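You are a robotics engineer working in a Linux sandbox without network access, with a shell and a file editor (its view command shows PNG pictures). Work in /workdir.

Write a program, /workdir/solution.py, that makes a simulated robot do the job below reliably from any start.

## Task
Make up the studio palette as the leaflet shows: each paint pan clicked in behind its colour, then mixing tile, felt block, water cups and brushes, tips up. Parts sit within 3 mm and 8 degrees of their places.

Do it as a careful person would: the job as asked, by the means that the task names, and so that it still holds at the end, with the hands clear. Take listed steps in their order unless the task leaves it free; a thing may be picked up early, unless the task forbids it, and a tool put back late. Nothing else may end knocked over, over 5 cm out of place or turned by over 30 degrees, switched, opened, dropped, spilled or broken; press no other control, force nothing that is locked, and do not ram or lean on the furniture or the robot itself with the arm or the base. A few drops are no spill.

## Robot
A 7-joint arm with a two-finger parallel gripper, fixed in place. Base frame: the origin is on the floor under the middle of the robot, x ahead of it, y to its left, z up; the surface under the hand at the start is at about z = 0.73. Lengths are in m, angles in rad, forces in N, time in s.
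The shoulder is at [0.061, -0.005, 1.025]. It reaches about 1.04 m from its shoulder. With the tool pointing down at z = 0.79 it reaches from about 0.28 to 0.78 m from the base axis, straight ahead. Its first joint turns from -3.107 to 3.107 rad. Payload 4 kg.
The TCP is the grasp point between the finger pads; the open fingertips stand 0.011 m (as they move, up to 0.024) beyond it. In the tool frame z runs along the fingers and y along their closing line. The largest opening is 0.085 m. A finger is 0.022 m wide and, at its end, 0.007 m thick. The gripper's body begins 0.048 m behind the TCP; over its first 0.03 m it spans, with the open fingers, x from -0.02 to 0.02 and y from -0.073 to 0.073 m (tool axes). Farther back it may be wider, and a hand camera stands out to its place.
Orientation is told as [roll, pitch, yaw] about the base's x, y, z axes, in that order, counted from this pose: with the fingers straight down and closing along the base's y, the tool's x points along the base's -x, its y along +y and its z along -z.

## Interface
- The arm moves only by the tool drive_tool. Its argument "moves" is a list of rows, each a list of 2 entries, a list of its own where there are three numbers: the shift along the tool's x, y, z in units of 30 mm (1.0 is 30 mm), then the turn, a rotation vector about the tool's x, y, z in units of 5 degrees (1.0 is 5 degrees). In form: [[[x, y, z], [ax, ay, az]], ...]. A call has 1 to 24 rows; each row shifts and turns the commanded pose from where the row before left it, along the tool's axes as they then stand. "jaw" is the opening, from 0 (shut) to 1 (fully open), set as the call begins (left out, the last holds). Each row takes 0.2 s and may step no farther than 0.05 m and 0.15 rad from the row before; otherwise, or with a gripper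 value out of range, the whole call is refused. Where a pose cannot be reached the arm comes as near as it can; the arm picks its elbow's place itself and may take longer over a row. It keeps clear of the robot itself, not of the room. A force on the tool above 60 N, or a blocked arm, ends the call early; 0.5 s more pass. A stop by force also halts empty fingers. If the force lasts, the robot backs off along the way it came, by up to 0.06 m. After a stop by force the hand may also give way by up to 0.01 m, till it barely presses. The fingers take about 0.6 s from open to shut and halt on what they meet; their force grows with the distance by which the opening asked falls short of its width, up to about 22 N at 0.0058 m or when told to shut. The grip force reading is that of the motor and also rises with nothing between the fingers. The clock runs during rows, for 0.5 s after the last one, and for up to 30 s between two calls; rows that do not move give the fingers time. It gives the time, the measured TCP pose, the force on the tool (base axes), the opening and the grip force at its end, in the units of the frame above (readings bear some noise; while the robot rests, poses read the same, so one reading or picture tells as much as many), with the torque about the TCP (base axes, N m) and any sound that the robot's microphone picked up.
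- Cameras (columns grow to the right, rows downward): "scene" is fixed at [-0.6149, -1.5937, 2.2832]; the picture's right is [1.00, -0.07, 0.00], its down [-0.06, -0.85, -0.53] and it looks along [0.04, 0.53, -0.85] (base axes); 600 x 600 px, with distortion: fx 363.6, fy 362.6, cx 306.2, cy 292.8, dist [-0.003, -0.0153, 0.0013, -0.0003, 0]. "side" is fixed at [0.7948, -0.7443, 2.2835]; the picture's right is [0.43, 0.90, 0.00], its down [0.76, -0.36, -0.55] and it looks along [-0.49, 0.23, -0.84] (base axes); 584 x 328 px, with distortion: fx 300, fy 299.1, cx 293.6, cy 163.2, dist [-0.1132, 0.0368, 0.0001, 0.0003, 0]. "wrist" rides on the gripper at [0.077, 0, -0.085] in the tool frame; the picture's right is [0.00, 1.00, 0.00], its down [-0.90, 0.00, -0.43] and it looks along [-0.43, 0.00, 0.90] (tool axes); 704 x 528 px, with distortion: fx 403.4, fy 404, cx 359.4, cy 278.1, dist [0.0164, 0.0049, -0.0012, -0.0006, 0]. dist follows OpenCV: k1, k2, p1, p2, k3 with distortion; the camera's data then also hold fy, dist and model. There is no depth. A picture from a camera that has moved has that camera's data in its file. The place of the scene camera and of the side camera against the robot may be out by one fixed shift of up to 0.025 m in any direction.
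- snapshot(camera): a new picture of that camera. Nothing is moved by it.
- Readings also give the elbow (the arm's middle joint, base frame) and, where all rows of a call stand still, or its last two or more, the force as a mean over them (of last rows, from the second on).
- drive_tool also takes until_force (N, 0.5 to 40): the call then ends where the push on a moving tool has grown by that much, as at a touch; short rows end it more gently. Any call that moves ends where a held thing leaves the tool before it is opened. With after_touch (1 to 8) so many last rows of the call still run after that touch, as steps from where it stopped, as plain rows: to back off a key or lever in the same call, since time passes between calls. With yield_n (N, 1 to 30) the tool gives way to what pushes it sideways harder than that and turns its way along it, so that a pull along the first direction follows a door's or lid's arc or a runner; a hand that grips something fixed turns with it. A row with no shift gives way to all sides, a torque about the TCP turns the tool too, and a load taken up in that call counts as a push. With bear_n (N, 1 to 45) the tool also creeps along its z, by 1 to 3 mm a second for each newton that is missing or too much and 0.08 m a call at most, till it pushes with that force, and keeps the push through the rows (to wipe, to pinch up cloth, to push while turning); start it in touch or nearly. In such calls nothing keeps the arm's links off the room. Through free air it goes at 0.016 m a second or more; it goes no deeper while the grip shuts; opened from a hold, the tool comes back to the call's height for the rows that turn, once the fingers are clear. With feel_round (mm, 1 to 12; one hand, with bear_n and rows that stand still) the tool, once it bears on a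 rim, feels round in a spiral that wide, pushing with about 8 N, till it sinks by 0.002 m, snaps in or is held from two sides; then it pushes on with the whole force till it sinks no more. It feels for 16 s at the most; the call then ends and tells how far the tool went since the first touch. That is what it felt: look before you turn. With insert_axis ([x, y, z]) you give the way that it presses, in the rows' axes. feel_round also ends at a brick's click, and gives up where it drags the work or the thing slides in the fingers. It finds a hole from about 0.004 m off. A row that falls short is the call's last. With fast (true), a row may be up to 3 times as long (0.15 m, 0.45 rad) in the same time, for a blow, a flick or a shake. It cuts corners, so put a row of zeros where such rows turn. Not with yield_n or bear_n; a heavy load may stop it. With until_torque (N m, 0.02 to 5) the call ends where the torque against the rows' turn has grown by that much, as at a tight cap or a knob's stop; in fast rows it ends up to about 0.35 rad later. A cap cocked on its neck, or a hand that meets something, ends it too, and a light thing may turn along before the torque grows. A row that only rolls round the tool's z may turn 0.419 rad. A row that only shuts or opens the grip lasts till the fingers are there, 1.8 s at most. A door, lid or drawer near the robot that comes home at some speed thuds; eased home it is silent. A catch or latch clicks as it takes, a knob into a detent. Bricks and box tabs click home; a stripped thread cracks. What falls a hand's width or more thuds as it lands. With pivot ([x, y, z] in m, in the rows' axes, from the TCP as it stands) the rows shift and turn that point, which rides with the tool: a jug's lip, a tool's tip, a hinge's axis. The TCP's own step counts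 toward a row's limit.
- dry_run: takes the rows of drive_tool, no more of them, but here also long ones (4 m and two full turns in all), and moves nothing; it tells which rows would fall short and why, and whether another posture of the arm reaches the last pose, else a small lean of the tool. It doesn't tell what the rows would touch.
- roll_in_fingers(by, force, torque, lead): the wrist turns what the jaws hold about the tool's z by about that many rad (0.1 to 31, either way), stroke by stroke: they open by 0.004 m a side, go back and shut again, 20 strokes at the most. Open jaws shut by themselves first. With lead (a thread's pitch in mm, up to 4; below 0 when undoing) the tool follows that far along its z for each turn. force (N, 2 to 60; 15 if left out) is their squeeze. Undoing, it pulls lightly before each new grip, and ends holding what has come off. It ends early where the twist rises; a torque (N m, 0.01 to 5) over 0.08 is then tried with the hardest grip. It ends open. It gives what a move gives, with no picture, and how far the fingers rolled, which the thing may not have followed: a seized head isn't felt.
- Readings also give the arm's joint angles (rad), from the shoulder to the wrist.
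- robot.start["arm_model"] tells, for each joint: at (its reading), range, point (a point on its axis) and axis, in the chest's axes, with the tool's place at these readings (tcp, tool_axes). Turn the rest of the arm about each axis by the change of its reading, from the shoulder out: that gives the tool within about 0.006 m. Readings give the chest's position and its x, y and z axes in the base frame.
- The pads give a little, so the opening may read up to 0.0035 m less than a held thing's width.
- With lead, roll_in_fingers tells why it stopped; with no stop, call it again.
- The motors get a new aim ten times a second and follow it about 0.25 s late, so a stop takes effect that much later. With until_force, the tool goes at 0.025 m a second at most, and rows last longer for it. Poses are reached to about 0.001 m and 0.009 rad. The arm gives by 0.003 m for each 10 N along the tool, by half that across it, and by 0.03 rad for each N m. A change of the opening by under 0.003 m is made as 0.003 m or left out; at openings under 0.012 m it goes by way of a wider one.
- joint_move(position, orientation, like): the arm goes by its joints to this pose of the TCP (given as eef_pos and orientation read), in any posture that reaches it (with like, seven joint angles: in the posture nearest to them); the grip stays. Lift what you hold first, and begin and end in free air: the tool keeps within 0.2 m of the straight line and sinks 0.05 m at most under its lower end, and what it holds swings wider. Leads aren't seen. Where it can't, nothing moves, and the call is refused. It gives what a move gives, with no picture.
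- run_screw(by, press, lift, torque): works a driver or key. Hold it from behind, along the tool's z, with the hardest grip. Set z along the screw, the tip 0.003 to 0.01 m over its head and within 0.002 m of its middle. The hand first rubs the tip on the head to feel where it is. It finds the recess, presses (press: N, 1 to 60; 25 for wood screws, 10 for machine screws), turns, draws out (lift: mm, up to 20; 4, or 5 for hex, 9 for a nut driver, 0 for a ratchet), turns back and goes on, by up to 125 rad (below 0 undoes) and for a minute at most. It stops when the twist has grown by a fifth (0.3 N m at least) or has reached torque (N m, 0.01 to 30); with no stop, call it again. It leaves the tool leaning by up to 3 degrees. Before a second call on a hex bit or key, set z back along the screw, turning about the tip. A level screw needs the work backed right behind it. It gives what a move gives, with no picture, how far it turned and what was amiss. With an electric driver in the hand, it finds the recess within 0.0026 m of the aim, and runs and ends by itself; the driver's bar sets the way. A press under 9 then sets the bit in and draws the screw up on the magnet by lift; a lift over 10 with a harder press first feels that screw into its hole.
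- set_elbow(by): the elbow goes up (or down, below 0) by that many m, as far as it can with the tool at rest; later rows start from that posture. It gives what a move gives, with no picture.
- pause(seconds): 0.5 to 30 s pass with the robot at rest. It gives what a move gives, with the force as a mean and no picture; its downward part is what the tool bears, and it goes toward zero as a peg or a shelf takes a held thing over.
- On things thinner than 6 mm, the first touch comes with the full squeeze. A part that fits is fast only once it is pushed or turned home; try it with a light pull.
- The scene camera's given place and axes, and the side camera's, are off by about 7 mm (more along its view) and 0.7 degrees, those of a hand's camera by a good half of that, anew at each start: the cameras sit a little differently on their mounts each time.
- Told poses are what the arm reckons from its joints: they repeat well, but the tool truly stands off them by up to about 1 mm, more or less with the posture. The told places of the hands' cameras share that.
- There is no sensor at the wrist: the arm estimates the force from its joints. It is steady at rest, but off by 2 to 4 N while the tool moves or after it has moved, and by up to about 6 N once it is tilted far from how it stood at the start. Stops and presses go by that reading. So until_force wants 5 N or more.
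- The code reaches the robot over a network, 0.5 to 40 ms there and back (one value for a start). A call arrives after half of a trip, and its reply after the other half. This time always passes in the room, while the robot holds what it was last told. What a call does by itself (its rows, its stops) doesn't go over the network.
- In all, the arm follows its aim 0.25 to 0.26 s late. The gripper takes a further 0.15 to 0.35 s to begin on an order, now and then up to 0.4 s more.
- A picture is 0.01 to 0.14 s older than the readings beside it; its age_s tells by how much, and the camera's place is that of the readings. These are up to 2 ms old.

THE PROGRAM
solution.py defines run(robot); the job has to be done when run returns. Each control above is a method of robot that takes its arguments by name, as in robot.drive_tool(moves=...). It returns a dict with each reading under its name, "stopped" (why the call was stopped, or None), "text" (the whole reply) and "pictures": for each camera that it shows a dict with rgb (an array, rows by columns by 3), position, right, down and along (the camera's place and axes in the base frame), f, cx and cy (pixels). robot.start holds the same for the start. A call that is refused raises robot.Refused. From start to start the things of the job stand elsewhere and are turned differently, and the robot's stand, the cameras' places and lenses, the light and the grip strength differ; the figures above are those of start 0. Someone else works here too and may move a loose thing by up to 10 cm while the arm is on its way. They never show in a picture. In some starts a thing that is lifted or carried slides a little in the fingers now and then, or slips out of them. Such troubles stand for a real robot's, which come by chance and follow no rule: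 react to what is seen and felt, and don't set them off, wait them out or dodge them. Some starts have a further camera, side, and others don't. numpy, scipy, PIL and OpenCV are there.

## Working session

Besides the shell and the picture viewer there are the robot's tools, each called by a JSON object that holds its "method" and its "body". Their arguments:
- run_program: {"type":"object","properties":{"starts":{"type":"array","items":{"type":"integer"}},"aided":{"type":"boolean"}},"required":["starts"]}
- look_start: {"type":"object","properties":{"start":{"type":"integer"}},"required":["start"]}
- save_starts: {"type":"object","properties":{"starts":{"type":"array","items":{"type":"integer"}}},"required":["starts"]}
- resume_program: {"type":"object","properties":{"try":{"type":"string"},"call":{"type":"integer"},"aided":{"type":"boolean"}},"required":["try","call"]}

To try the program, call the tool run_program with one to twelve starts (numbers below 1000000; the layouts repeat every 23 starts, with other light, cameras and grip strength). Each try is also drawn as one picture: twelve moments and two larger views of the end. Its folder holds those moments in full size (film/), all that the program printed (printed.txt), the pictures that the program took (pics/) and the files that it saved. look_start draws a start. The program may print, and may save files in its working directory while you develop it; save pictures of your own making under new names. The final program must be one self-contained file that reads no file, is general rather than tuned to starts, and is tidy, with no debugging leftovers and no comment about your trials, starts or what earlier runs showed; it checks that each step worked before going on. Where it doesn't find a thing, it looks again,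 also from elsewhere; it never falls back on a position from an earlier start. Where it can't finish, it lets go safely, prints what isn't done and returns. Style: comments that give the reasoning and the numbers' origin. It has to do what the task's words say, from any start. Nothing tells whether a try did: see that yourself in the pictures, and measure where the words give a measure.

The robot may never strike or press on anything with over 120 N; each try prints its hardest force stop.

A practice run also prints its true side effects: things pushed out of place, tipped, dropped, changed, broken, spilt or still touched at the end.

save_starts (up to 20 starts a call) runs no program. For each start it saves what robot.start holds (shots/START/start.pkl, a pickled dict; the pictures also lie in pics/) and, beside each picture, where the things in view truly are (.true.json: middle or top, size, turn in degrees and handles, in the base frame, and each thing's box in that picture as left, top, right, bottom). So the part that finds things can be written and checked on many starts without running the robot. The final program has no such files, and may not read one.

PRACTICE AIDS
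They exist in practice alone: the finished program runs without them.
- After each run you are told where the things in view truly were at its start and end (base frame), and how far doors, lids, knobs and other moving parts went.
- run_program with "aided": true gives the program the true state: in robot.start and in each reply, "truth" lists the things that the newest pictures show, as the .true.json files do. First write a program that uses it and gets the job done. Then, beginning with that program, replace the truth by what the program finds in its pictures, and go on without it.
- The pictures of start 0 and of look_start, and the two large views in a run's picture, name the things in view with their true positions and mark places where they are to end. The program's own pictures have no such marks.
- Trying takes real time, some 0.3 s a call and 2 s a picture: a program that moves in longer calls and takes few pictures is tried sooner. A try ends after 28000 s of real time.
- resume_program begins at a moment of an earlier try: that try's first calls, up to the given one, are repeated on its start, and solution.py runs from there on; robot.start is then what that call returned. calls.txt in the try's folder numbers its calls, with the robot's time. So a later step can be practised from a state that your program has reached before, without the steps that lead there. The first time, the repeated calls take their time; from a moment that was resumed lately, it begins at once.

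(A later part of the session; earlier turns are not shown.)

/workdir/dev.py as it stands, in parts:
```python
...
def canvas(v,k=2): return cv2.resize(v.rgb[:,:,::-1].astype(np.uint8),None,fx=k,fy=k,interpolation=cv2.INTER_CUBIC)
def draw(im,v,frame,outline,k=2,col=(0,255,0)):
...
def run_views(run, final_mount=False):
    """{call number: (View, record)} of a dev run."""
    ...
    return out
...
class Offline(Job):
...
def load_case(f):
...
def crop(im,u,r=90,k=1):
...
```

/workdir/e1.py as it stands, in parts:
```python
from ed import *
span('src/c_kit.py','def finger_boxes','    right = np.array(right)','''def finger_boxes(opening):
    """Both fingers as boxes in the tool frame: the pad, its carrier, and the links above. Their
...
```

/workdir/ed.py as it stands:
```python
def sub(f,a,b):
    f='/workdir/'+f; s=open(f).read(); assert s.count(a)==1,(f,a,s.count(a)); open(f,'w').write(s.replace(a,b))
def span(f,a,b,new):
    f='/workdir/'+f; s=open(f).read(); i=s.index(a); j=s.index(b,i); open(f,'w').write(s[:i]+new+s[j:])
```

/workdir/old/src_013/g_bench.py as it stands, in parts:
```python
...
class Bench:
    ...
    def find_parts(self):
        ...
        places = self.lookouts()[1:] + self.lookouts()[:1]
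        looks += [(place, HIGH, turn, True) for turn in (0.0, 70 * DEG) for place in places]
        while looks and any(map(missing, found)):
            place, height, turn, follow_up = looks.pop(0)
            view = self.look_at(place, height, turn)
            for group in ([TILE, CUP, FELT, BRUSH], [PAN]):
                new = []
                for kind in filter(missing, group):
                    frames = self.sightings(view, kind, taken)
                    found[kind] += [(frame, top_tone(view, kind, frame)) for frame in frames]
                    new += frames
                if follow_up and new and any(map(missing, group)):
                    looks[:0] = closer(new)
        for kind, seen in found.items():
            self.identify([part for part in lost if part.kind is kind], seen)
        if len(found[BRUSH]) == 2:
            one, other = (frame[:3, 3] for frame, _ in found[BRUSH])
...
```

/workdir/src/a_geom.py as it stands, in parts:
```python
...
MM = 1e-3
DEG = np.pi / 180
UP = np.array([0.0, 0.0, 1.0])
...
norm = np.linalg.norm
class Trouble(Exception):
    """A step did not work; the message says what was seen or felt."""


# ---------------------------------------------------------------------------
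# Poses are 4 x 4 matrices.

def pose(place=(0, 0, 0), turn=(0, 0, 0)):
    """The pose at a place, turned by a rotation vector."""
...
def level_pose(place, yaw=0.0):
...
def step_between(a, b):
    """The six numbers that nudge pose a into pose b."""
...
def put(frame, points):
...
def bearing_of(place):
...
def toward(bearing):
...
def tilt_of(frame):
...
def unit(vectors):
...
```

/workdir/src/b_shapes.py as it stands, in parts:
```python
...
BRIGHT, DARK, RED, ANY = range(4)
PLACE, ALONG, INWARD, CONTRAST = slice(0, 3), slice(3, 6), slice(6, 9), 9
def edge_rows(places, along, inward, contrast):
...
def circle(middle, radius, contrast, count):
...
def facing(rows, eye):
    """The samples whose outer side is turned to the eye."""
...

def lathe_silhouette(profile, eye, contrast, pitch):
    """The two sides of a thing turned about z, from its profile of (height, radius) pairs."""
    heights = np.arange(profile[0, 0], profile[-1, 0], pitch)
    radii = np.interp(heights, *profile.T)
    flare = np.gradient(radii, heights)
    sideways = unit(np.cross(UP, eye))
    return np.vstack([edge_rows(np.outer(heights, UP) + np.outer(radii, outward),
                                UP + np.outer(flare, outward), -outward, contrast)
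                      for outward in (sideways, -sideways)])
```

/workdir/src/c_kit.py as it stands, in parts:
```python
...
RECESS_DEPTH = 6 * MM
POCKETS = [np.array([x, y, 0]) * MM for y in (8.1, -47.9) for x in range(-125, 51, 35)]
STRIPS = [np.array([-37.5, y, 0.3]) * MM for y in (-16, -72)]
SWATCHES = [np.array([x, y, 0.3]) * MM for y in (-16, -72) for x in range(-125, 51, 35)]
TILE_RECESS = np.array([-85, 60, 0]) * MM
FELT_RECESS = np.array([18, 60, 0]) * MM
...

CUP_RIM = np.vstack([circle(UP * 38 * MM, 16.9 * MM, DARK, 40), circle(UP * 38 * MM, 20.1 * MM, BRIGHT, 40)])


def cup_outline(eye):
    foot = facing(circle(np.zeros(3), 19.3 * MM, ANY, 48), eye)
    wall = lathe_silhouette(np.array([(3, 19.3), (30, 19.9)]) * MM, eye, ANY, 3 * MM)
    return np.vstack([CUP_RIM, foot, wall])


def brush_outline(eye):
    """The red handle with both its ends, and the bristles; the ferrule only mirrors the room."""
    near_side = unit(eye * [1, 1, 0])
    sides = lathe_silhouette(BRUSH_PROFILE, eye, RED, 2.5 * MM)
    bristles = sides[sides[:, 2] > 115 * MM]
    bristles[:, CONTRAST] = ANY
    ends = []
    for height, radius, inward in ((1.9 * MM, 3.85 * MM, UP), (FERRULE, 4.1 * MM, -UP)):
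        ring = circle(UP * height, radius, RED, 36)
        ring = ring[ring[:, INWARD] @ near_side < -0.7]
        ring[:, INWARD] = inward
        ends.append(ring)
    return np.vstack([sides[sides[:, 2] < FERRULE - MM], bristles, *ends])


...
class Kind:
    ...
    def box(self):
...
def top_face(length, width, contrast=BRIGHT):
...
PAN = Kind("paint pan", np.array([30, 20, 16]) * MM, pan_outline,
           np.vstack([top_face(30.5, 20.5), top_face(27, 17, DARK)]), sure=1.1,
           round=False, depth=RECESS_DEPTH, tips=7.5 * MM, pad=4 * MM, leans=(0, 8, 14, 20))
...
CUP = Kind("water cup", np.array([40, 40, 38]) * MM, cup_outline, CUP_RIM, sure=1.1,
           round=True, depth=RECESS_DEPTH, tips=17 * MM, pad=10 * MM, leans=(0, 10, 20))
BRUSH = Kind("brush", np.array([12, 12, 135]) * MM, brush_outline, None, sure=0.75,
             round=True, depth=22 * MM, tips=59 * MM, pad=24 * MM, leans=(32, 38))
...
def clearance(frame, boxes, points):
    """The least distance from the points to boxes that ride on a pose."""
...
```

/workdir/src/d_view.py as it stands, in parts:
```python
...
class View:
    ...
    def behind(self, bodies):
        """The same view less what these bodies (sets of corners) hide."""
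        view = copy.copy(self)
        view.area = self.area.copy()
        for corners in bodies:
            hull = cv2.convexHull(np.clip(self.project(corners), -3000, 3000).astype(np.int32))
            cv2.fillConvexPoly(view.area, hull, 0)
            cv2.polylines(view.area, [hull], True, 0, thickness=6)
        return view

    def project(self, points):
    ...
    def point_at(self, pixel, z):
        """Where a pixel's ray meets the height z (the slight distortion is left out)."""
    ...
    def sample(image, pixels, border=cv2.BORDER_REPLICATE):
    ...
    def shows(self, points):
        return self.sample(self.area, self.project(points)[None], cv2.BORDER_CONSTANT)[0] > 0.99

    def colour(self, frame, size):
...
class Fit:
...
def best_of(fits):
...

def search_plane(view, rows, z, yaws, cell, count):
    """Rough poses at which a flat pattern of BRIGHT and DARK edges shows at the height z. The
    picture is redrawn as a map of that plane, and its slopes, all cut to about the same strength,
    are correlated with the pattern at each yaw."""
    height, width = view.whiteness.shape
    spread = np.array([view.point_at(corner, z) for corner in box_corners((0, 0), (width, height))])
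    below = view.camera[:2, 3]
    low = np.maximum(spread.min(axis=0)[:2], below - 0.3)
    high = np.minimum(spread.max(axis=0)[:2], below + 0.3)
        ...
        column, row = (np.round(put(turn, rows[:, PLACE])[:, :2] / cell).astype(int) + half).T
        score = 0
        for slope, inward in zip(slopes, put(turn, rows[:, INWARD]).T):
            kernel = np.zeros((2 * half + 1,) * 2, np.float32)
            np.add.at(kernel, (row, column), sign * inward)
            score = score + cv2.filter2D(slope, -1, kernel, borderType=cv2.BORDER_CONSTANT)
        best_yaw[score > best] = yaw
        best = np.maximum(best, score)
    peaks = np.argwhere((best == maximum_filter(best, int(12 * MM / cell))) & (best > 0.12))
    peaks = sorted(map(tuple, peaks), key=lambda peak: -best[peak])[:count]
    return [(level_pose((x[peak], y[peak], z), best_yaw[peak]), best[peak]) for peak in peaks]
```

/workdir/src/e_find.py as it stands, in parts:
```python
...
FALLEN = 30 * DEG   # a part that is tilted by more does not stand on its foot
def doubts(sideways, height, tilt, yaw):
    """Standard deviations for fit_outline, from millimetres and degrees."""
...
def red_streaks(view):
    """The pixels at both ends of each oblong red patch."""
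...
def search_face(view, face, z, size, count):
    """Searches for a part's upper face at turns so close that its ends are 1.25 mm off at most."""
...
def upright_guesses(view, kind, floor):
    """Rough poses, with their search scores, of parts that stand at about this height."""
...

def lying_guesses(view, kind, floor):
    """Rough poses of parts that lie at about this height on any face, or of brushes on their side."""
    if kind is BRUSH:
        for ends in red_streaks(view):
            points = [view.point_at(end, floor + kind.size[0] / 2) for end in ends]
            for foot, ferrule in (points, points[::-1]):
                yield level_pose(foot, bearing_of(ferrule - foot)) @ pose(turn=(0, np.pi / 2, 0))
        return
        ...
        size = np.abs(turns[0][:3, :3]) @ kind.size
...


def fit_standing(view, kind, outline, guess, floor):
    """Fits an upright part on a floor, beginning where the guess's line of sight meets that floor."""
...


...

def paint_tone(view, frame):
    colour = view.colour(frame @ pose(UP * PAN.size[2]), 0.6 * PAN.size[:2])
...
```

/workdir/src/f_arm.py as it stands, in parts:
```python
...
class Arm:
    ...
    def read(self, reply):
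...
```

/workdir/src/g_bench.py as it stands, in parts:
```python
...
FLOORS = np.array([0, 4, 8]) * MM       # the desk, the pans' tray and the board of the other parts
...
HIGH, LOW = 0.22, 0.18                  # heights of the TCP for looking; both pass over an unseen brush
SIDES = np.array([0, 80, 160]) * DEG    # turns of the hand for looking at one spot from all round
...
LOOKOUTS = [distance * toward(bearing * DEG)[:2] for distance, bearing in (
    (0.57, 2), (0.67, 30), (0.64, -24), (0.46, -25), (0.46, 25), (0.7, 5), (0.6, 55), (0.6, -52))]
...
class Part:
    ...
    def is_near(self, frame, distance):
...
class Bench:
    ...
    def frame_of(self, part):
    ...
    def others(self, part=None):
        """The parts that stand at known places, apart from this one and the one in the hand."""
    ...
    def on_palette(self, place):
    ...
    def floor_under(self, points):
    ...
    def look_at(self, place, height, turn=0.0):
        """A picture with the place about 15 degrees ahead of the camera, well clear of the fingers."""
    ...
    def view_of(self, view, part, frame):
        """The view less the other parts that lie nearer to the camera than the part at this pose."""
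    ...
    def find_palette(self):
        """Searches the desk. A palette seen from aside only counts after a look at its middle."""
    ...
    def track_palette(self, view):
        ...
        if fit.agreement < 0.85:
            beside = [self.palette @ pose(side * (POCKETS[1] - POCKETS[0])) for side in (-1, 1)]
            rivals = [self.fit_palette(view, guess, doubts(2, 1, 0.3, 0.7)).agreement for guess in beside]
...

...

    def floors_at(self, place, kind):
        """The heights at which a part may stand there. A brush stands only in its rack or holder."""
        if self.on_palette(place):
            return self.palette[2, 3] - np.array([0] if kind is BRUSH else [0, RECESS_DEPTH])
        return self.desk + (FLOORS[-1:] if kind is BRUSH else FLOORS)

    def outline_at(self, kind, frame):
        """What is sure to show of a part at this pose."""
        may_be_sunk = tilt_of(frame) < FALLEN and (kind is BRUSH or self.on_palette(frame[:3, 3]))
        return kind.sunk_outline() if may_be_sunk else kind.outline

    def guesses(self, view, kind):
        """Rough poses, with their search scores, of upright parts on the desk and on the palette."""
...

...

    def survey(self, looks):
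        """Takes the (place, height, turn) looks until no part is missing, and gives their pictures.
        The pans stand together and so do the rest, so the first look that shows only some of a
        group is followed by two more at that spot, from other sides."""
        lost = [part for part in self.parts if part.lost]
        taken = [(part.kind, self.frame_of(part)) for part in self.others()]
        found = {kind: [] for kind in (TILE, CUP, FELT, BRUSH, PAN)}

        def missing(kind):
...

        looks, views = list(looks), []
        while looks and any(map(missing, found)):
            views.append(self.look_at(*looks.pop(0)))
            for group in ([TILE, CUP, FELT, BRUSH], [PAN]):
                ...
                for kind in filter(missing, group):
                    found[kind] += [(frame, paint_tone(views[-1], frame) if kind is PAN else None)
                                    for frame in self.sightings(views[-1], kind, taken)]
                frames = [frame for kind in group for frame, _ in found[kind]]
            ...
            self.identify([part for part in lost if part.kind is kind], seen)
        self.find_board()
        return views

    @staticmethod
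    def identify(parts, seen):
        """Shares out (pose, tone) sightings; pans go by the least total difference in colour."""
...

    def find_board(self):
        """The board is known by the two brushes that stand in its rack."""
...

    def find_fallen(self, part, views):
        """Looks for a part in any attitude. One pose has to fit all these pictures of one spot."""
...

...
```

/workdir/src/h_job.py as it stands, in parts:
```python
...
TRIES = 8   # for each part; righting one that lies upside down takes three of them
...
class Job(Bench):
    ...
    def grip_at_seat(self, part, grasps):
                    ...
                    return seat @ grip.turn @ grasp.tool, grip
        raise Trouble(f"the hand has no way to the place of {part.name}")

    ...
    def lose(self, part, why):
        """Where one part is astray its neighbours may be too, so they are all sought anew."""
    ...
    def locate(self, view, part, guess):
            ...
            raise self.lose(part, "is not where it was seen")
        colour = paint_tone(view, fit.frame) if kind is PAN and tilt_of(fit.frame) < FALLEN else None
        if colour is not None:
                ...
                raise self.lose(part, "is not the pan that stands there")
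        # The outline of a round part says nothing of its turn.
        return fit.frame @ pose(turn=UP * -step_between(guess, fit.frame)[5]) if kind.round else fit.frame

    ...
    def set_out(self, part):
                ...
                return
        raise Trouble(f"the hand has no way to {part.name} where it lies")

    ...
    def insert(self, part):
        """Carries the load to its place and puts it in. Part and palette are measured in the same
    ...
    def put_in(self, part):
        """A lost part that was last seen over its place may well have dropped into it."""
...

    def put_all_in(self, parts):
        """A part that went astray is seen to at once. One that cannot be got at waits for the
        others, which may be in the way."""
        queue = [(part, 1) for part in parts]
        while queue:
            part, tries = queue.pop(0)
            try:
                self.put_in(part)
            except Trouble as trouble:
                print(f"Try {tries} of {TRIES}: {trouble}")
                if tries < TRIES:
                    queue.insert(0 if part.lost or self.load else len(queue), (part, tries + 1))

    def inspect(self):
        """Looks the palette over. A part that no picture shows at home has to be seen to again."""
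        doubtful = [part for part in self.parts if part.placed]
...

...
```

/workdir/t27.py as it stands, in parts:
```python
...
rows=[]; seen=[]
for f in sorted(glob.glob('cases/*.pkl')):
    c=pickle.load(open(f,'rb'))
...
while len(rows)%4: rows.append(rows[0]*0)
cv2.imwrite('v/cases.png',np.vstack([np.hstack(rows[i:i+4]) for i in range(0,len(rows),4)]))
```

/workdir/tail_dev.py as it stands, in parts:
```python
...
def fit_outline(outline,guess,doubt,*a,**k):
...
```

```bash
cd /workdir && python - <<'E'
from ed import *
a,c,d,e,g,h=('src/'+n+'.py' for n in 'a_geom c_kit d_view e_find g_bench h_job'.split())
sub(a,'''    """A step did not work; the message says what was seen or felt."""
''','''    """A step did not work; the message says what was seen or felt."""


class Stuck(Trouble):
    """Trying again at once would not help."""
''')
span(c,'POCKETS = [','TILE_RECESS','''POCKET_PITCH = np.array([35, 0, 0]) * MM
# Right to left, toward the pans' tray, so that no pan is carried over those that are in.
POCKETS = [np.array([x, y, 0]) * MM for x in range(50, -126, -35) for y in (8.1, -47.9)]
SWATCHES = [pocket + np.array([0, -24.1, 0.3]) * MM for pocket in POCKETS]
STRIPS = [np.mean(SWATCHES[row::2], axis=0) for row in (0, 1)]
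''')
sub(g,'side * (POCKETS[1] - POCKETS[0])','side * POCKET_PITCH')
span(c,'def cup_outline','def brush_outline','''def cup_outline(eye):
    """An end that is turned away shows its near half. The foot, seen from below, shows its far one."""
    foot = facing(circle(np.zeros(3), 19.3 * MM, ANY, 48), eye * np.sign(eye[2]))
    rim = CUP_RIM if eye[2] > CUP.size[2] else facing(circle(UP * 38 * MM, 19.9 * MM, ANY, 40), eye)
    wall = lathe_silhouette(np.array([(3, 19.3), (30, 19.9)]) * MM, eye, ANY, 3 * MM)
    return np.vstack([rim, foot, wall])


''')
sub(d,'''        return self.sample(self.area, self.project(points)[None], cv2.BORDER_CONSTANT)[0] > 0.99
''','''        pixels = np.clip(self.project(points), 0, np.array(self.area.shape[::-1]) - 1).round().astype(int)
        return self.area[pixels[:, 1], pixels[:, 0]] > 0
''')
sub(d,'cv2.polylines(view.area, [hull], True, 0, thickness=6)','cv2.polylines(view.area, [hull], True, 0, thickness=7)')
sub(d,'''    peaks = np.argwhere((best == maximum_filter(best, int(12 * MM / cell))) & (best > 0.12))
    peaks = sorted(map(tuple, peaks), key=lambda peak: -best[peak])[:count]
    return [(level_pose((x[peak], y[peak], z), best_yaw[peak]), best[peak]) for peak in peaks]
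''','''    return [(level_pose((x[peak], y[peak], z), best_yaw[peak]), best[peak])
            for peak in peaks_of(best, int(12 * MM / cell))[:count]]
''')
sub(d,'def search_plane(','''def peaks_of(scores, spacing):
    """The (row, column) of each peak that stands out of the noise, the highest first."""
    peaks = np.argwhere((scores == maximum_filter(scores, spacing)) & (scores > 0.12))
    return sorted(map(tuple, peaks), key=lambda peak: -scores[peak])


def search_plane(''')
span(e,'def lying_guesses','def fit_standing','''def lying_brushes(view, floor):
    for ends in red_streaks(view):
        points = [view.point_at(end, floor + BRUSH.size[0] / 2) for end in ends]
        for foot, ferrule in (points, points[::-1]):
            yield level_pose(foot, bearing_of(ferrule - foot)) @ pose(turn=(0, np.pi / 2, 0))


def lying_cups(view, floor):
    """A cup comes to rest at any tilt, so each white patch of its size is tried at many."""
    level = np.log(view.whiteness + 20)
    patches = (cv2.GaussianBlur(level, (0, 0), 16) - cv2.GaussianBlur(level, (0, 0), 40)) * view.area
    turns = [toward(bearing * DEG) * tilt * DEG for bearing in range(0, 360, 45) for tilt in (35, 75, 115)]
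    for row, column in peaks_of(patches, 40)[:2]:
        middle = view.point_at(np.array([column, row]), floor + CUP.size[2] / 2)
        for turn in turns + [(np.pi, 0, 0)]:
            yield pose(middle, turn) @ pose(-CUP.middle())


def lying_blocks(view, kind, floor):
    for axis, quarters in (((1, 0, 0), (0, 2)), ((1, 0, 0), (1, 3)), ((0, 1, 0), (1, 3))):
        turns = [pose(turn=np.array(axis) * quarter * np.pi / 2) for quarter in quarters]
        size = np.abs(turns[0][:3, :3]) @ kind.size
        for top, _ in search_face(view, top_face(*size[:2] / MM), floor + size[2], size, 3):
            for turn in turns:
                yield top @ pose(-UP * size[2] / 2) @ turn @ pose(-kind.middle())


def lying_guesses(view, kind, floor):
    """Rough poses of parts that lie at about this height in any attitude."""
    if kind.round:
        return (lying_brushes if kind is BRUSH else lying_cups)(view, floor)
    return lying_blocks(view, kind, floor)


def stands_free(kind, frame, taken):
    """Whether a pose is apart from the (kind, pose) pairs of the parts that are known."""
    middle = put(frame, [kind.middle()])
    return all(clearance(at, other.box(), middle) > kind.size[1] / 4 for other, at in taken)


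''')
span(g,'    def floors_at(','    def outline_at','''    def floors_at(self, place, kind):
        """The heights at which a part may stand there: on the palette also in a recess or on a pan.
        A brush stands only in its rack or holder."""
        if self.on_palette(place):
            steps = [0] if kind is BRUSH else [0, -RECESS_DEPTH, PAN.size[2] - RECESS_DEPTH]
            return self.palette[2, 3] + np.array(steps)
        return self.desk + (FLOORS[-1:] if kind is BRUSH else FLOORS)

''')
span(g,'    def guesses(self','    def survey(','''    def taken(self):
        return [(part.kind, self.frame_of(part)) for part in self.others()]

    def sightings(self, view, kind, taken):
        """Sure fits of upright parts of a kind beside the palette; they are added to those taken."""
        rated = []
        for guess, score in upright_guesses(view, kind, self.desk + FLOORS[-1 if kind is BRUSH else 1]):
            if score + 1 > kind.sure and not self.on_palette(guess[:3, 3]):
                floors = [guess[2, 3]] if kind is PAN else self.floors_at(guess[:3, 3], kind)
                fit = best_of(fit_standing(view, kind, self.outline_at(kind, guess), guess, floor)
                              for floor in floors)
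                if fit.in_view > 0.75 and score + fit.agreement > kind.sure:
                    rated.append((score + fit.agreement, fit.frame))
        found = []
        for _, frame in sorted(rated, key=lambda entry: -entry[0]):
            if stands_free(kind, frame, taken):
                taken.append((kind, frame))
                found.append(frame)
        return found

''')
sub(g,'''until no part is missing, and gives their pictures.
        The pans stand together and so do the rest, so the first look that shows only some of a
        group is followed by two more at that spot, from other sides."""
        lost = [part for part in self.parts if part.lost]
        taken = [(part.kind, self.frame_of(part)) for part in self.others()]
''','''until no part is missing. The pans stand together
        and so do the rest, so the first look that shows only some of a group is followed by two
        more at that spot, from other sides."""
        lost, taken, looks = [part for part in self.parts if part.lost], self.taken(), list(looks)
''')
sub(g,'''        looks, views = list(looks), []
''','')
sub(g,'views.append(self.look_at(*looks.pop(0)))','view = self.look_at(*looks.pop(0))')
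sub(g,'paint_tone(views[-1], frame)','paint_tone(view, frame)'); sub(g,'self.sightings(views[-1], kind, taken)','self.sightings(view, kind, taken)')
sub(g,'''        self.find_board()
        return views
''','''        self.find_board()
''')
span(g,'    @staticmethod\n    def identify','    def find_board','''    def may_be(self, part, colour):
        """False if the colour is plainly that of another swatch than the part's."""
        return colour is None or norm(part.tone - colour) < 1.6 * min(
            norm(pan.tone - colour) for pan in self.parts if pan.kind is PAN)

    def identify(self, parts, seen):
        """Shares out (pose, tone) sightings: by the least total difference in colour, and among
        parts that are alike by the least total way from where they were."""
        costs = np.zeros((len(parts), len(seen)))
        for (row, part), (column, (frame, colour)) in itertools.product(enumerate(parts), enumerate(seen)):
            if colour is not None:
                costs[row, column] = np.sum((part.tone - colour) ** 2)
            elif part.frame is not None:
                costs[row, column] = norm(frame[:2, 3] - part.frame[:2, 3])
        for row, column in zip(*linear_sum_assignment(costs)):
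            if self.may_be(parts[row], seen[column][1]):
                parts[row].frame, parts[row].lost = seen[column][0], False

''')
s=open(g).read(); i=s.index('    def find_fallen')
open(g,'w').write(s[:i]+'''    def fit_fallen(self, part, views):
        """The pose of a part, in any attitude, that fits all these pictures of one spot best."""
        kind, taken, fits = part.kind, self.taken(), [Fit(None, 0, 0)]
        was_up = UP if part.frame is None else part.frame[:3, 2]
        for view, floor in itertools.product(views, (self.desk + FLOORS[1], self.palette[2, 3])):
            view = view.behind(map(self.body_of, self.others()))
            guesses = [guess for guess, _ in upright_guesses(view, kind, floor)[:3]]
            for guess in guesses + list(lying_guesses(view, kind, floor)):
                fit = fit_outline(self.outline_at(kind, guess), guess, doubts(6, 6, 10, 10),
                                  *(self.view_of(each, part, guess) for each in views), reach=10)
                # An empty pocket has a pan's outline, but lies deeper than a pan can.
                middle = put(fit.frame, [kind.middle()])
                lowest = self.floor_under(middle)[0] + kind.size.min() / 2 - RECESS_DEPTH - 1.5 * MM
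                if middle[0, 2] > lowest and stands_free(kind, fit.frame, taken):
                    fits.append(fit)
        # Top and foot may look alike; the smaller turn from how it was last seen is the likelier.
        return max(fits, key=lambda fit: fit.in_view and (
            fit.agreement * min(2 * fit.in_view, 1) + 0.06 * fit.frame[:3, 2] @ was_up))

    def find_fallen(self, part, place):
        """Looks at a place from all round, and once more at the part if it lies off to the side."""
        for least_in_view in (0.75, 0.35):
            fit = self.fit_fallen(part, [self.look_at(place, LOW, turn) for turn in SIDES])
            if fit.agreement < 0.6:
                return
            if fit.agreement > 0.7 and fit.in_view > least_in_view:
                # The x of a round part is free, and is taken to point down.
                turn = bearing_of(-fit.frame[2]) if part.kind.round else 0
                part.frame, part.lost = fit.frame @ pose(turn=UP * turn), False
                return
            place = put(fit.frame, part.kind.middle())

    def find(self, part):
        """Looks for a lost part, and for others on the way: from all round where it was last seen,
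        then all over the desk; each time for an upright part first."""
        last = self.palette[:2, 3] if part.frame is None else part.frame[:2, 3]
        if part.frame is not None:
            if self.on_palette(part.frame[:3, 3]):
                self.find_palette()
            spot = np.mean([other.frame[:2, 3] for other in self.parts
                            if other.lost and other.is_near(part.frame, 0.22)], axis=0)
            self.survey((spot, LOW if turn else HIGH, turn) for turn in SIDES)
            if part.lost:
                self.find_fallen(part, last)
        if part.lost:
            self.survey((place, HIGH, turn) for turn in SIDES[:2] for place in LOOKOUTS[1:] + LOOKOUTS[:1])
        for place in sorted(LOOKOUTS, key=lambda place: norm(place - last))[:4]:
            if part.lost:
                self.find_fallen(part, place)
        if part.lost:
            raise Stuck(f"{part.name} is nowhere to be seen")

''')
span(h,'''        colour = paint_tone(view, fit.frame) if''','''        # The outline of a round part says''','''        if kind is PAN and tilt_of(fit.frame) < FALLEN and not self.may_be(part, paint_tone(view, fit.frame)):
            raise self.lose(part, "is not the pan that stands there")
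''')
sub(h,'raise Trouble(f"the hand has no way to the place','raise Stuck(f"the hand has no way to the place')
sub(h,'raise Trouble(f"the hand has no way to {part.name} where','raise Stuck(f"the hand has no way to {part.name} where')
span(h,'    def put_all_in','    def inspect','''    def put_all_in(self, parts):
        """A part that went astray is seen to at once. One that is stuck waits for the others, which
        may be in the way, and uses up half of its tries."""
        queue = [(part, TRIES) for part in parts]
        while queue:
            part, tries = queue.pop(0)
            try:
                self.put_in(part)
            except (Trouble, self.robot.Refused) as trouble:
                print(f"Note: {trouble}")
                place, cost = (len(queue), TRIES // 2) if isinstance(trouble, Stuck) else (0, 1)
                if tries > cost:
                    queue.insert(place, (part, tries - cost))

''')
E
cat > t28.py <<'E'
import sys,re,time
from dev import *
seen=[]; n=good=0
for f in sorted(glob.glob(sys.argv[2] if len(sys.argv)>2 else 'cases/*.pkl')):
    c=pickle.load(open(f,'rb'))
    if not re.search(sys.argv[1],c['name']): continue
    J,part,views,T=load_case(f)
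    if not T: continue
    key=(f.split('_')[1],[np.round(t['centre'],2).tolist() for t in T])
    if key in seen or '018' in f and part.kind is PAN and 0: continue
    seen.append(key)
    if '018' in f:
        old=[np.array([x,y,0])*MM for y in (8.1,-47.9) for x in range(-125,51,35)]
        for p,o in zip(J.parts,old): p.seat=level_pose(o-UP*6*MM,np.pi/2)
    t0=time.time(); fit=J.fit_fallen(part,views[:3]); n+=1
    if fit.frame is None: print(f[6:-4],'none'); continue
    mid=put(fit.frame,part.kind.middle()); t=min(T,key=lambda t:norm(mid-t['centre'])); err=norm(mid-t['centre'])/MM; dt=np.degrees(tilt_of(fit.frame))-t['tilt']
    ok=err<4 and abs(dt)<8 and fit.agreement>0.7; good+=ok
    if not ok or len(sys.argv)>3: print(f[6:-4],part.name,f'ag {fit.agreement:.2f} iv {fit.in_view:.2f} err {err:.1f} tilt {t["tilt"]} {dt:+.0f} {time.time()-t0:.0f}s',t['centre'],[int(v.shows(np.array([t['centre']]))[0]) for v in views[:3]],flush=True)
print(good,'of',n)
E
timeout 550 python t28.py cup 'cases/*.pkl' v
```

```text
018_start0_634 water cup 2 ag 0.82 iv 0.51 err 4.4 tilt 28 +128 19s [0.584, -0.127, 0.755] [0, 1, 0]
018_start1_668 water cup 2 ag 0.82 iv 0.67 err 1.4 tilt 30 +0 12s [0.529, -0.114, 0.755] [1, 0, 1]
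018_start3_592 water cup 1 ag 0.81 iv 0.72 err 1.4 tilt 180 -2 11s [0.642, -0.268, 0.757] [1, 0, 1]
018_start7_1044 water cup 2 ag 0.72 iv 1.00 err 1.1 tilt 90 +0 14s [0.569, -0.114, 0.75] [1, 1, 1]
018_start8_595 water cup 1 ag 0.80 iv 1.00 err 2.3 tilt 64 +53 15s [0.542, -0.109, 0.755] [1, 1, 1]
3 of 5
```

```bash
cd /workdir && cat > t29.py <<'E'
from dev import *
rows=[]; F={}
for name in ['018_start1_668','018_start3_592','018_start7_1044','018_start8_595','018_start0_634']:
    J,part,views,T=load_case(f'cases/{name}.pkl'); t=T[0]; views=views[:3]
    fits=[fit_outline(cup_outline,pose(t['centre'],toward(b*DEG)*t['tilt']*DEG)@pose(-CUP.middle()),doubts(2,2,6,6),*[J.view_of(v,part,pose(t['centre'])) for v in views],reach=6) for b in range(0,360,30)]
    f=best_of([f for f in fits if abs(np.degrees(tilt_of(f.frame))-t['tilt'])<6]); F[name]=f.frame
    flip=fit_outline(cup_outline,f.frame@pose(UP*38*MM,(np.pi,0,0)),doubts(2,2,3,3),*views,reach=4)
    print(name,round(f.agreement,2),round(flip.agreement,2),np.round((put(f.frame,CUP.middle())-t['centre'])/MM,1))
    ims=[]
    for v in views:
        im=canvas(v); draw(im,v,f.frame,cup_outline); ims.append(crop(im,v.project(np.array(t['centre'])),62,2))
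    rows.append(np.hstack(ims))
pickle.dump(F,open('cupF.pkl','wb'))
rows.append(rows[0]*0)
cv2.imwrite('v/cases.png',np.vstack([np.hstack(rows[i:i+2]) for i in range(0,len(rows),2)]))
E
timeout 300 python t29.py
```

```text
018_start1_668 0.82 0.83 [-0.8  0.7  0.9]
018_start3_592 0.81 0.51 [-0.1  1.1  0.6]
018_start7_1044 0.77 0.56 [ 0.3 -0.4  0.7]
018_start8_595 0.63 0.81 [-0.9 -0.6  1.4]
018_start0_634 0.67 0.82 [ 1.  -0.1  1.7]
```

View /workdir/v/cases.png

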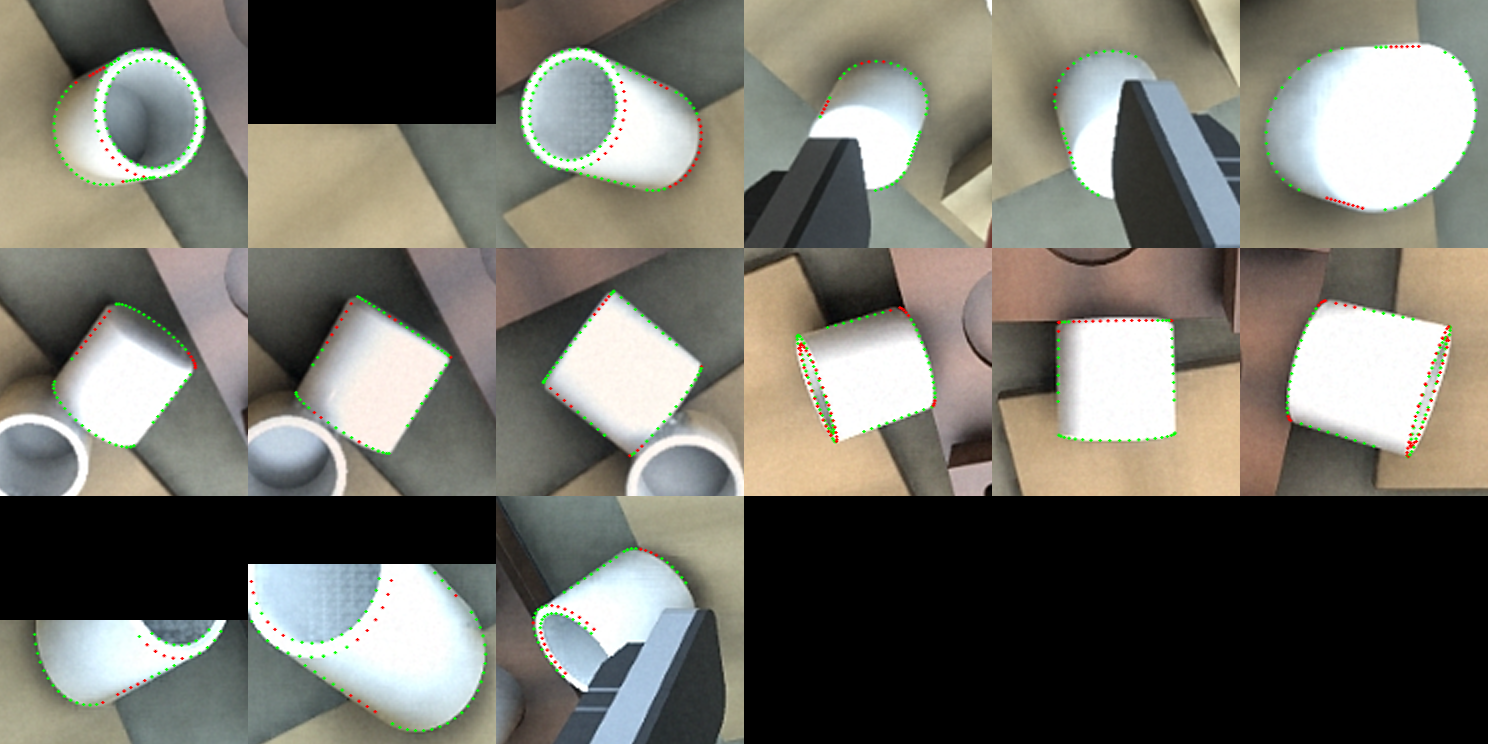

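```bash
cd /workdir && cat > t30.py <<'E'
from dev import *
def ring_silhouette(height, radius, rounding, eye):
    end=1 if height else -1
    core = circle(UP * (height - end*rounding), radius - rounding, ANY, 48)
    outward = unit(np.cross(core[:, ALONG], core[:, PLACE] - eye))
    outward *= np.sign(outward[:, 2:] * end)
    rows = edge_rows(core[:, PLACE] + rounding*outward, core[:, ALONG], -outward, ANY)
    return rows[np.sum(outward * core[:, INWARD], axis=1) < 0]
def make(R,rf,rr,ri,zi,H):
    def o(eye):
        P=[ring_silhouette(0,R*MM,rf*MM,eye),ring_silhouette(H*MM,R*MM,rr*MM,eye),lathe_silhouette(np.array([(4,R),(36,R)])*MM,eye,ANY,3*MM)]
        if eye[2]-38*MM>0.3*norm(eye[:2]): P.append(circle(UP*zi*MM,ri*MM,DARK,40))
        return np.vstack(P)
    return o
data=[]; F=pickle.load(open('cupF.pkl','rb'))
for name,f in F.items():
    J,part,views,T=load_case(f'cases/{name}.pkl'); data.append((f,[J.view_of(v,part,f) for v in views[:3]],doubts(1,1,2,2)))
for r in ['015_start5','015_start9','015_start13','015_start16','015_start18','015_start21']:
    V=list(run_views(r).values())
    for (v,rec),(v2,rec2) in zip(V,V[1:]):
        if rec2['load'] and 'cup' in rec2['load'] and not rec['load']:
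            J=Offline(rec); part=next(p for p in J.parts if p.name==rec2['load']); f=Offline(rec2).parts[J.parts.index(part)].frame
            data.append((f,[J.view_of(v,part,f)],doubts(1,.3,.2,1)))
            J2=Offline(rec2); data.append((J2.frame_of(J2.load),[v2],doubts(1,1,1,1)))
def score(o): return np.array([fit_outline(o,f,d,*vs,reach=3).agreement for f,vs,d in data])
s=score(cup_outline); print('old',np.round(s[:5],2),s[5::2].mean().round(3),s[6::2].mean().round(3),len(data))
p=np.array([19.9,3,1,16.9,38,38]); val=lambda p:(lambda s:s[:5].mean()+s[5:].mean())(score(make(*p))); best=val(p)
for it in range(2):
    for i,st in enumerate([.15,.7,.4,.15,.4,.3]):
        for sg in (1,-1):
            while True:
                q=p.copy(); q[i]+=sg*st/(1+it)
                v=val(q) if q[i]>0.05 else 0
                if v<=best: break
                p,best=q,v
    s=score(make(*p)); print(np.round(p,2),np.round(s[:5],2),s[5::2].mean().round(3),s[6::2].mean().round(3),s[5:].min().round(2),flush=True)
o=make(*p)
print(np.round([step_between(fit_outline(cup_outline,f,d,*vs,reach=3).frame,fit_outline(o,f,d,*vs,reach=3).frame)[:3]/MM for f,vs,d in data[5:17]],1).tolist())
E
timeout 550 python t30.py
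```

```text
old [0.82 0.81 0.77 0.63 0.68] 0.832 0.831 29
[20.35  3.    0.6  16.75 38.   38.  ] [0.95 0.87 0.84 0.86 0.92] 0.886 0.902 0.24
[20.2   3.35  0.4  16.75 38.   38.15] [0.97 0.9  0.85 0.89 0.96] 0.875 0.9 0.25
[[-0.2, -0.0, 0.3], [-0.8, -0.0, 0.6], [-0.0, 0.1, 0.2], [-0.3, -0.8, 0.1], [0.1, 0.0, 0.0], [-0.5, -0.0, 0.5], [0.1, -0.0, 0.0], [-0.4, 0.1, 0.4], [0.1, 0.1, 0.1], [-0.3, -0.0, 0.4], [0.1, 0.0, 0.1], [-0.3, -0.0, 0.4]]
```

```bash
cd /workdir && python - <<'E'
from ed import *
b,c='src/b_shapes.py','src/c_kit.py'
sub(b,'def lathe_silhouette(','''def ring_silhouette(height, radius, rounding, eye):
    """The outline of a cylinder's rounded upper edge or, at the height 0, of its lower one."""
    end = 1 if height else -1
    core = circle(UP * (height - end * rounding), radius - rounding, ANY, 48)
    outward = unit(np.cross(core[:, ALONG], core[:, PLACE] - eye))
    outward *= np.sign(end * outward[:, 2:])
    rows = edge_rows(core[:, PLACE] + rounding * outward, core[:, ALONG], -outward, ANY)
    return rows[np.sum(outward * core[:, INWARD], axis=1) < 0]


def lathe_silhouette(''')
span(c,'CUP_RIM = ','def brush_outline','''CUP_MOUTH = circle(UP * 38 * MM, 16.8 * MM, DARK, 40)
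CUP_RIM = np.vstack([CUP_MOUTH, circle(UP * 38 * MM, 20.1 * MM, BRIGHT, 40)])


def cup_outline(eye):
    """Its silhouette, and its mouth if the eye looks into it by 17 degrees or more."""
    radius, height = 20.2 * MM, 38.1 * MM
    return np.vstack([ring_silhouette(0, radius, 3.3 * MM, eye), ring_silhouette(height, radius, 0.4 * MM, eye),
                      lathe_silhouette(np.array([(4 * MM, radius), (36 * MM, radius)]), eye, ANY, 3 * MM),
                      CUP_MOUTH[:None if eye[2] - height > 0.3 * norm(eye[:2]) else 0]])


''')
E
(timeout 280 python t28.py cup 'cases/*.pkl' v; timeout 280 python t28.py 'felt|tile' 'cases/*.pkl' v) & timeout 570 python t28.py pan 'cases/018_start[0-4]_*.pkl' > t28.out; wait; cat t28.out
```

```text
018_start0_634 water cup 2 ag 0.96 iv 0.49 err 2.1 tilt 28 -0 17s [0.584, -0.127, 0.755] [0, 1, 0]
018_start1_668 water cup 2 ag 0.97 iv 0.67 err 1.4 tilt 30 -0 12s [0.529, -0.114, 0.755] [1, 0, 1]
018_start3_592 water cup 1 ag 0.91 iv 0.75 err 0.8 tilt 180 -1 12s [0.642, -0.268, 0.757] [1, 0, 1]
018_start7_1044 water cup 2 ag 0.85 iv 1.00 err 0.3 tilt 90 +2 20s [0.569, -0.114, 0.75] [1, 1, 1]
018_start8_595 water cup 1 ag 0.89 iv 1.00 err 1.7 tilt 64 -2 16s [0.542, -0.109, 0.755] [1, 1, 1]
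5 of 5
018_start0_532 mixing tile ag 0.96 iv 0.61 err 1.8 tilt 13 +2 25s [0.57, -0.01, 0.765] [1, 1, 0]
018_start12_716 mixing tile ag 0.88 iv 1.00 err 2.4 tilt 14 -0 29s [0.538, 0.033, 0.771] [1, 1, 1]
018_start12_757 felt block ag 0.85 iv 1.00 err 2.0 tilt 90 -0 17s [0.523, -0.113, 0.746] [1, 1, 1]
018_start1_566 felt block ag 0.98 iv 1.00 err 1.0 tilt 19 +0 17s [0.495, -0.105, 0.756] [1, 1, 1]
018_start4_583 felt block ag 0.87 iv 0.57 err 130.5 tilt 90 -89 18s [0.485, -0.217, 0.746] [1, 1, 1]
018_start8_468 mixing tile ag 0.83 iv 0.81 err 2.5 tilt 0 +177 29s [0.543, 0.026, 0.768] [1, 1, 1]
018_start8_489 mixing tile ag 0.65 iv 0.64 err 225.3 tilt 0 +39 29s [0.569, 0.06, 0.768] [1, 1, 1]
018_start8_529 felt block ag 0.99 iv 1.00 err 1.1 tilt 31 +0 17s [0.48, -0.102, 0.75] [1, 1, 1]
018_start8_549 felt block ag 0.94 iv 1.00 err 0.8 tilt 0 +2 17s [0.377, -0.134, 0.757] [1, 1, 1]
6 of 9
018_start0_261 paint pan 8 ag 0.56 iv 1.00 err 229.2 tilt 180 -141 25s [0.505, 0.243, 0.738] [0, 0, 0]
018_start3_1384 paint pan 6 ag 0.58 iv 0.90 err 139.6 tilt 180 -146 20s [0.503, 0.093, 0.768] [1, 1, 1]
018_start3_243 paint pan 6 ag 0.60 iv 0.81 err 171.9 tilt 42 +46 24s [0.541, 0.18, 0.765] [1, 1, 1]
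15 of 18
```

```bash
cd /workdir && python - <<'E'
from ed import *
e,g='src/e_find.py','src/g_bench.py'
sub(e,'''    for axis, quarters in (((1, 0, 0), (0, 2)), ((1, 0, 0), (1, 3)), ((0, 1, 0), (1, 3))):
''','''    """Tile and felt would fit as well upside down, which so short a fall does not leave them."""
    flat = (0, 2) if kind is PAN else (0,)
    for axis, quarters in (((1, 0, 0), flat), ((1, 0, 0), (1, 3)), ((0, 1, 0), (1, 3))):
''')
sub(g,'''        for view, floor in itertools.product(views, (self.desk + FLOORS[1], self.palette[2, 3])):
            view = view.behind(map(self.body_of, self.others()))
''','''        floors = self.desk + FLOORS[1], self.palette[2, 3], self.palette[2, 3] + PAN.size[2] - RECESS_DEPTH
        for view, floor in itertools.product(views, floors):
            bodies = map(self.body_of, self.others())
            view = view.behind(body for body in bodies if body[:, 2].max() > floor + 3 * MM)
''')
E
(timeout 570 python t28.py 'felt|tile' 'cases/018_start[48]_*.pkl' v) & for f in 3_1384 3_243 10_139 12_427 7_358; do timeout 100 python t28.py pan "cases/018_start$f.pkl" v|head -1; done > t28.out; wait; cat t28.out
```

```text
018_start4_583 felt block ag 0.88 iv 0.57 err 130.4 tilt 90 -88 27s [0.485, -0.217, 0.746] [1, 1, 1]
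018_start8_468 mixing tile ag 0.55 iv 0.89 err 23.1 tilt 0 +1 45s [0.543, 0.026, 0.768] [1, 1, 1]
018_start8_489 mixing tile ag 0.65 iv 0.64 err 225.3 tilt 0 +39 37s [0.569, 0.06, 0.768] [1, 1, 1]
018_start8_529 felt block ag 0.99 iv 1.00 err 1.1 tilt 31 +0 25s [0.48, -0.102, 0.75] [1, 1, 1]
018_start8_549 felt block ag 0.94 iv 1.00 err 0.8 tilt 0 +2 32s [0.377, -0.134, 0.757] [1, 1, 1]
2 of 5
018_start3_1384 paint pan 6 ag 0.79 iv 0.90 err 1.4 tilt 180 -68 36s [0.503, 0.093, 0.768] [1, 1, 1]
018_start3_243 paint pan 6 ag 0.60 iv 0.81 err 171.9 tilt 42 +46 33s [0.541, 0.18, 0.765] [1, 1, 1]
018_start10_139 paint pan 4 ag 0.93 iv 0.69 err 0.5 tilt 0 +1 34s [0.577, 0.158, 0.768] [1, 1, 0]
018_start12_427 paint pan 9 ag 0.93 iv 0.47 err 145.3 tilt 90 +3 39s [0.437, 0.178, 0.765] [1, 1, 0]
018_start7_358 paint pan 6 ag 0.58 iv 0.61 err 80.9 tilt 43 -36 39s [0.552, 0.105, 0.765] [1, 1, 1]Exception ignored on flushing sys.stdout:
BrokenPipeError: [Errno 32] Broken pipe
```

```bash
cd /workdir && cat > t31.py <<'E'
import sys
from dev import *
rows=[]
for name in sys.argv[1:]:
    J,part,views,T=load_case(f'cases/{name}.pkl'); t=T[0]; views=views[:3]; k=part.kind
    old=[np.array([x,y,0])*MM for y in (8.1,-47.9) for x in range(-125,51,35)]
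    if '018' in name:
        for p,o in zip(J.parts,old): p.seat=level_pose(o-UP*6*MM,np.pi/2)
    G=[level_pose(t['centre'],(t['yaw']+y)*DEG)@pose(turn=np.array(ax)*s*t['tilt']*DEG)@pose(-k.middle()) for y in (0,90) for ax in ((1,0,0),(0,1,0)) for s in (1,-1)]
    f=best_of([fit_outline(k.outline,g,doubts(2,2,6,6),*[J.view_of(v,part,g) for v in views],reach=6) for g in G])
    print(name,t['centre'],t['yaw'],t['tilt'],round(f.agreement,2),round(f.in_view,2),np.round((put(f.frame,k.middle())-t['centre'])/MM,1),stands_free(k,f.frame,J.taken()),[p.name for p in J.parts if p.lost])
    ims=[]
    for v in views:
        w=J.view_of(v,part,f.frame); im=canvas(v,1); im[w.area==0]//=2; draw(im,w,f.frame,k.outline,1); ims.append(crop(im,v.project(np.array(t['centre'])),120))
    rows.append(np.hstack(ims))
if len(rows)%2: rows.append(rows[0]*0)
cv2.imwrite('v/cases.png',np.vstack([np.hstack(rows[i:i+2]) for i in range(0,len(rows),2)]))
E
timeout 300 python t31.py 018_start4_583 018_start8_468 018_start8_489 018_start12_427 018_start3_1384 018_start7_358
```

```text
018_start4_583 [0.485, -0.217, 0.746] -162.0 90 0.75 1.0 [ 0.9 -1.2 -0.2] True ['felt block']
018_start8_468 [0.543, 0.026, 0.768] -96.0 0 0.79 0.95 [ 0.2 -0.3  2.1] False ['paint pan 8', 'mixing tile']
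018_start8_489 [0.569, 0.06, 0.768] -96.0 0 0.81 0.92 [ 0.4 -0.3  1.6] False ['mixing tile']
018_start12_427 [0.437, 0.178, 0.765] -41.0 90 0.84 0.67 [ 0.6 -1.1  2.6] True ['paint pan 4', 'paint pan 9']
018_start3_1384 [0.503, 0.093, 0.768] 73.0 180 0.96 0.89 [ 0.5 -0.1  0.6] True ['paint pan 6', 'water cup 2']
018_start7_358 [0.552, 0.105, 0.765] -88.0 43 0.91 1.0 [-0.2  0.3  0.5] True ['paint pan 2', 'paint pan 6']
```

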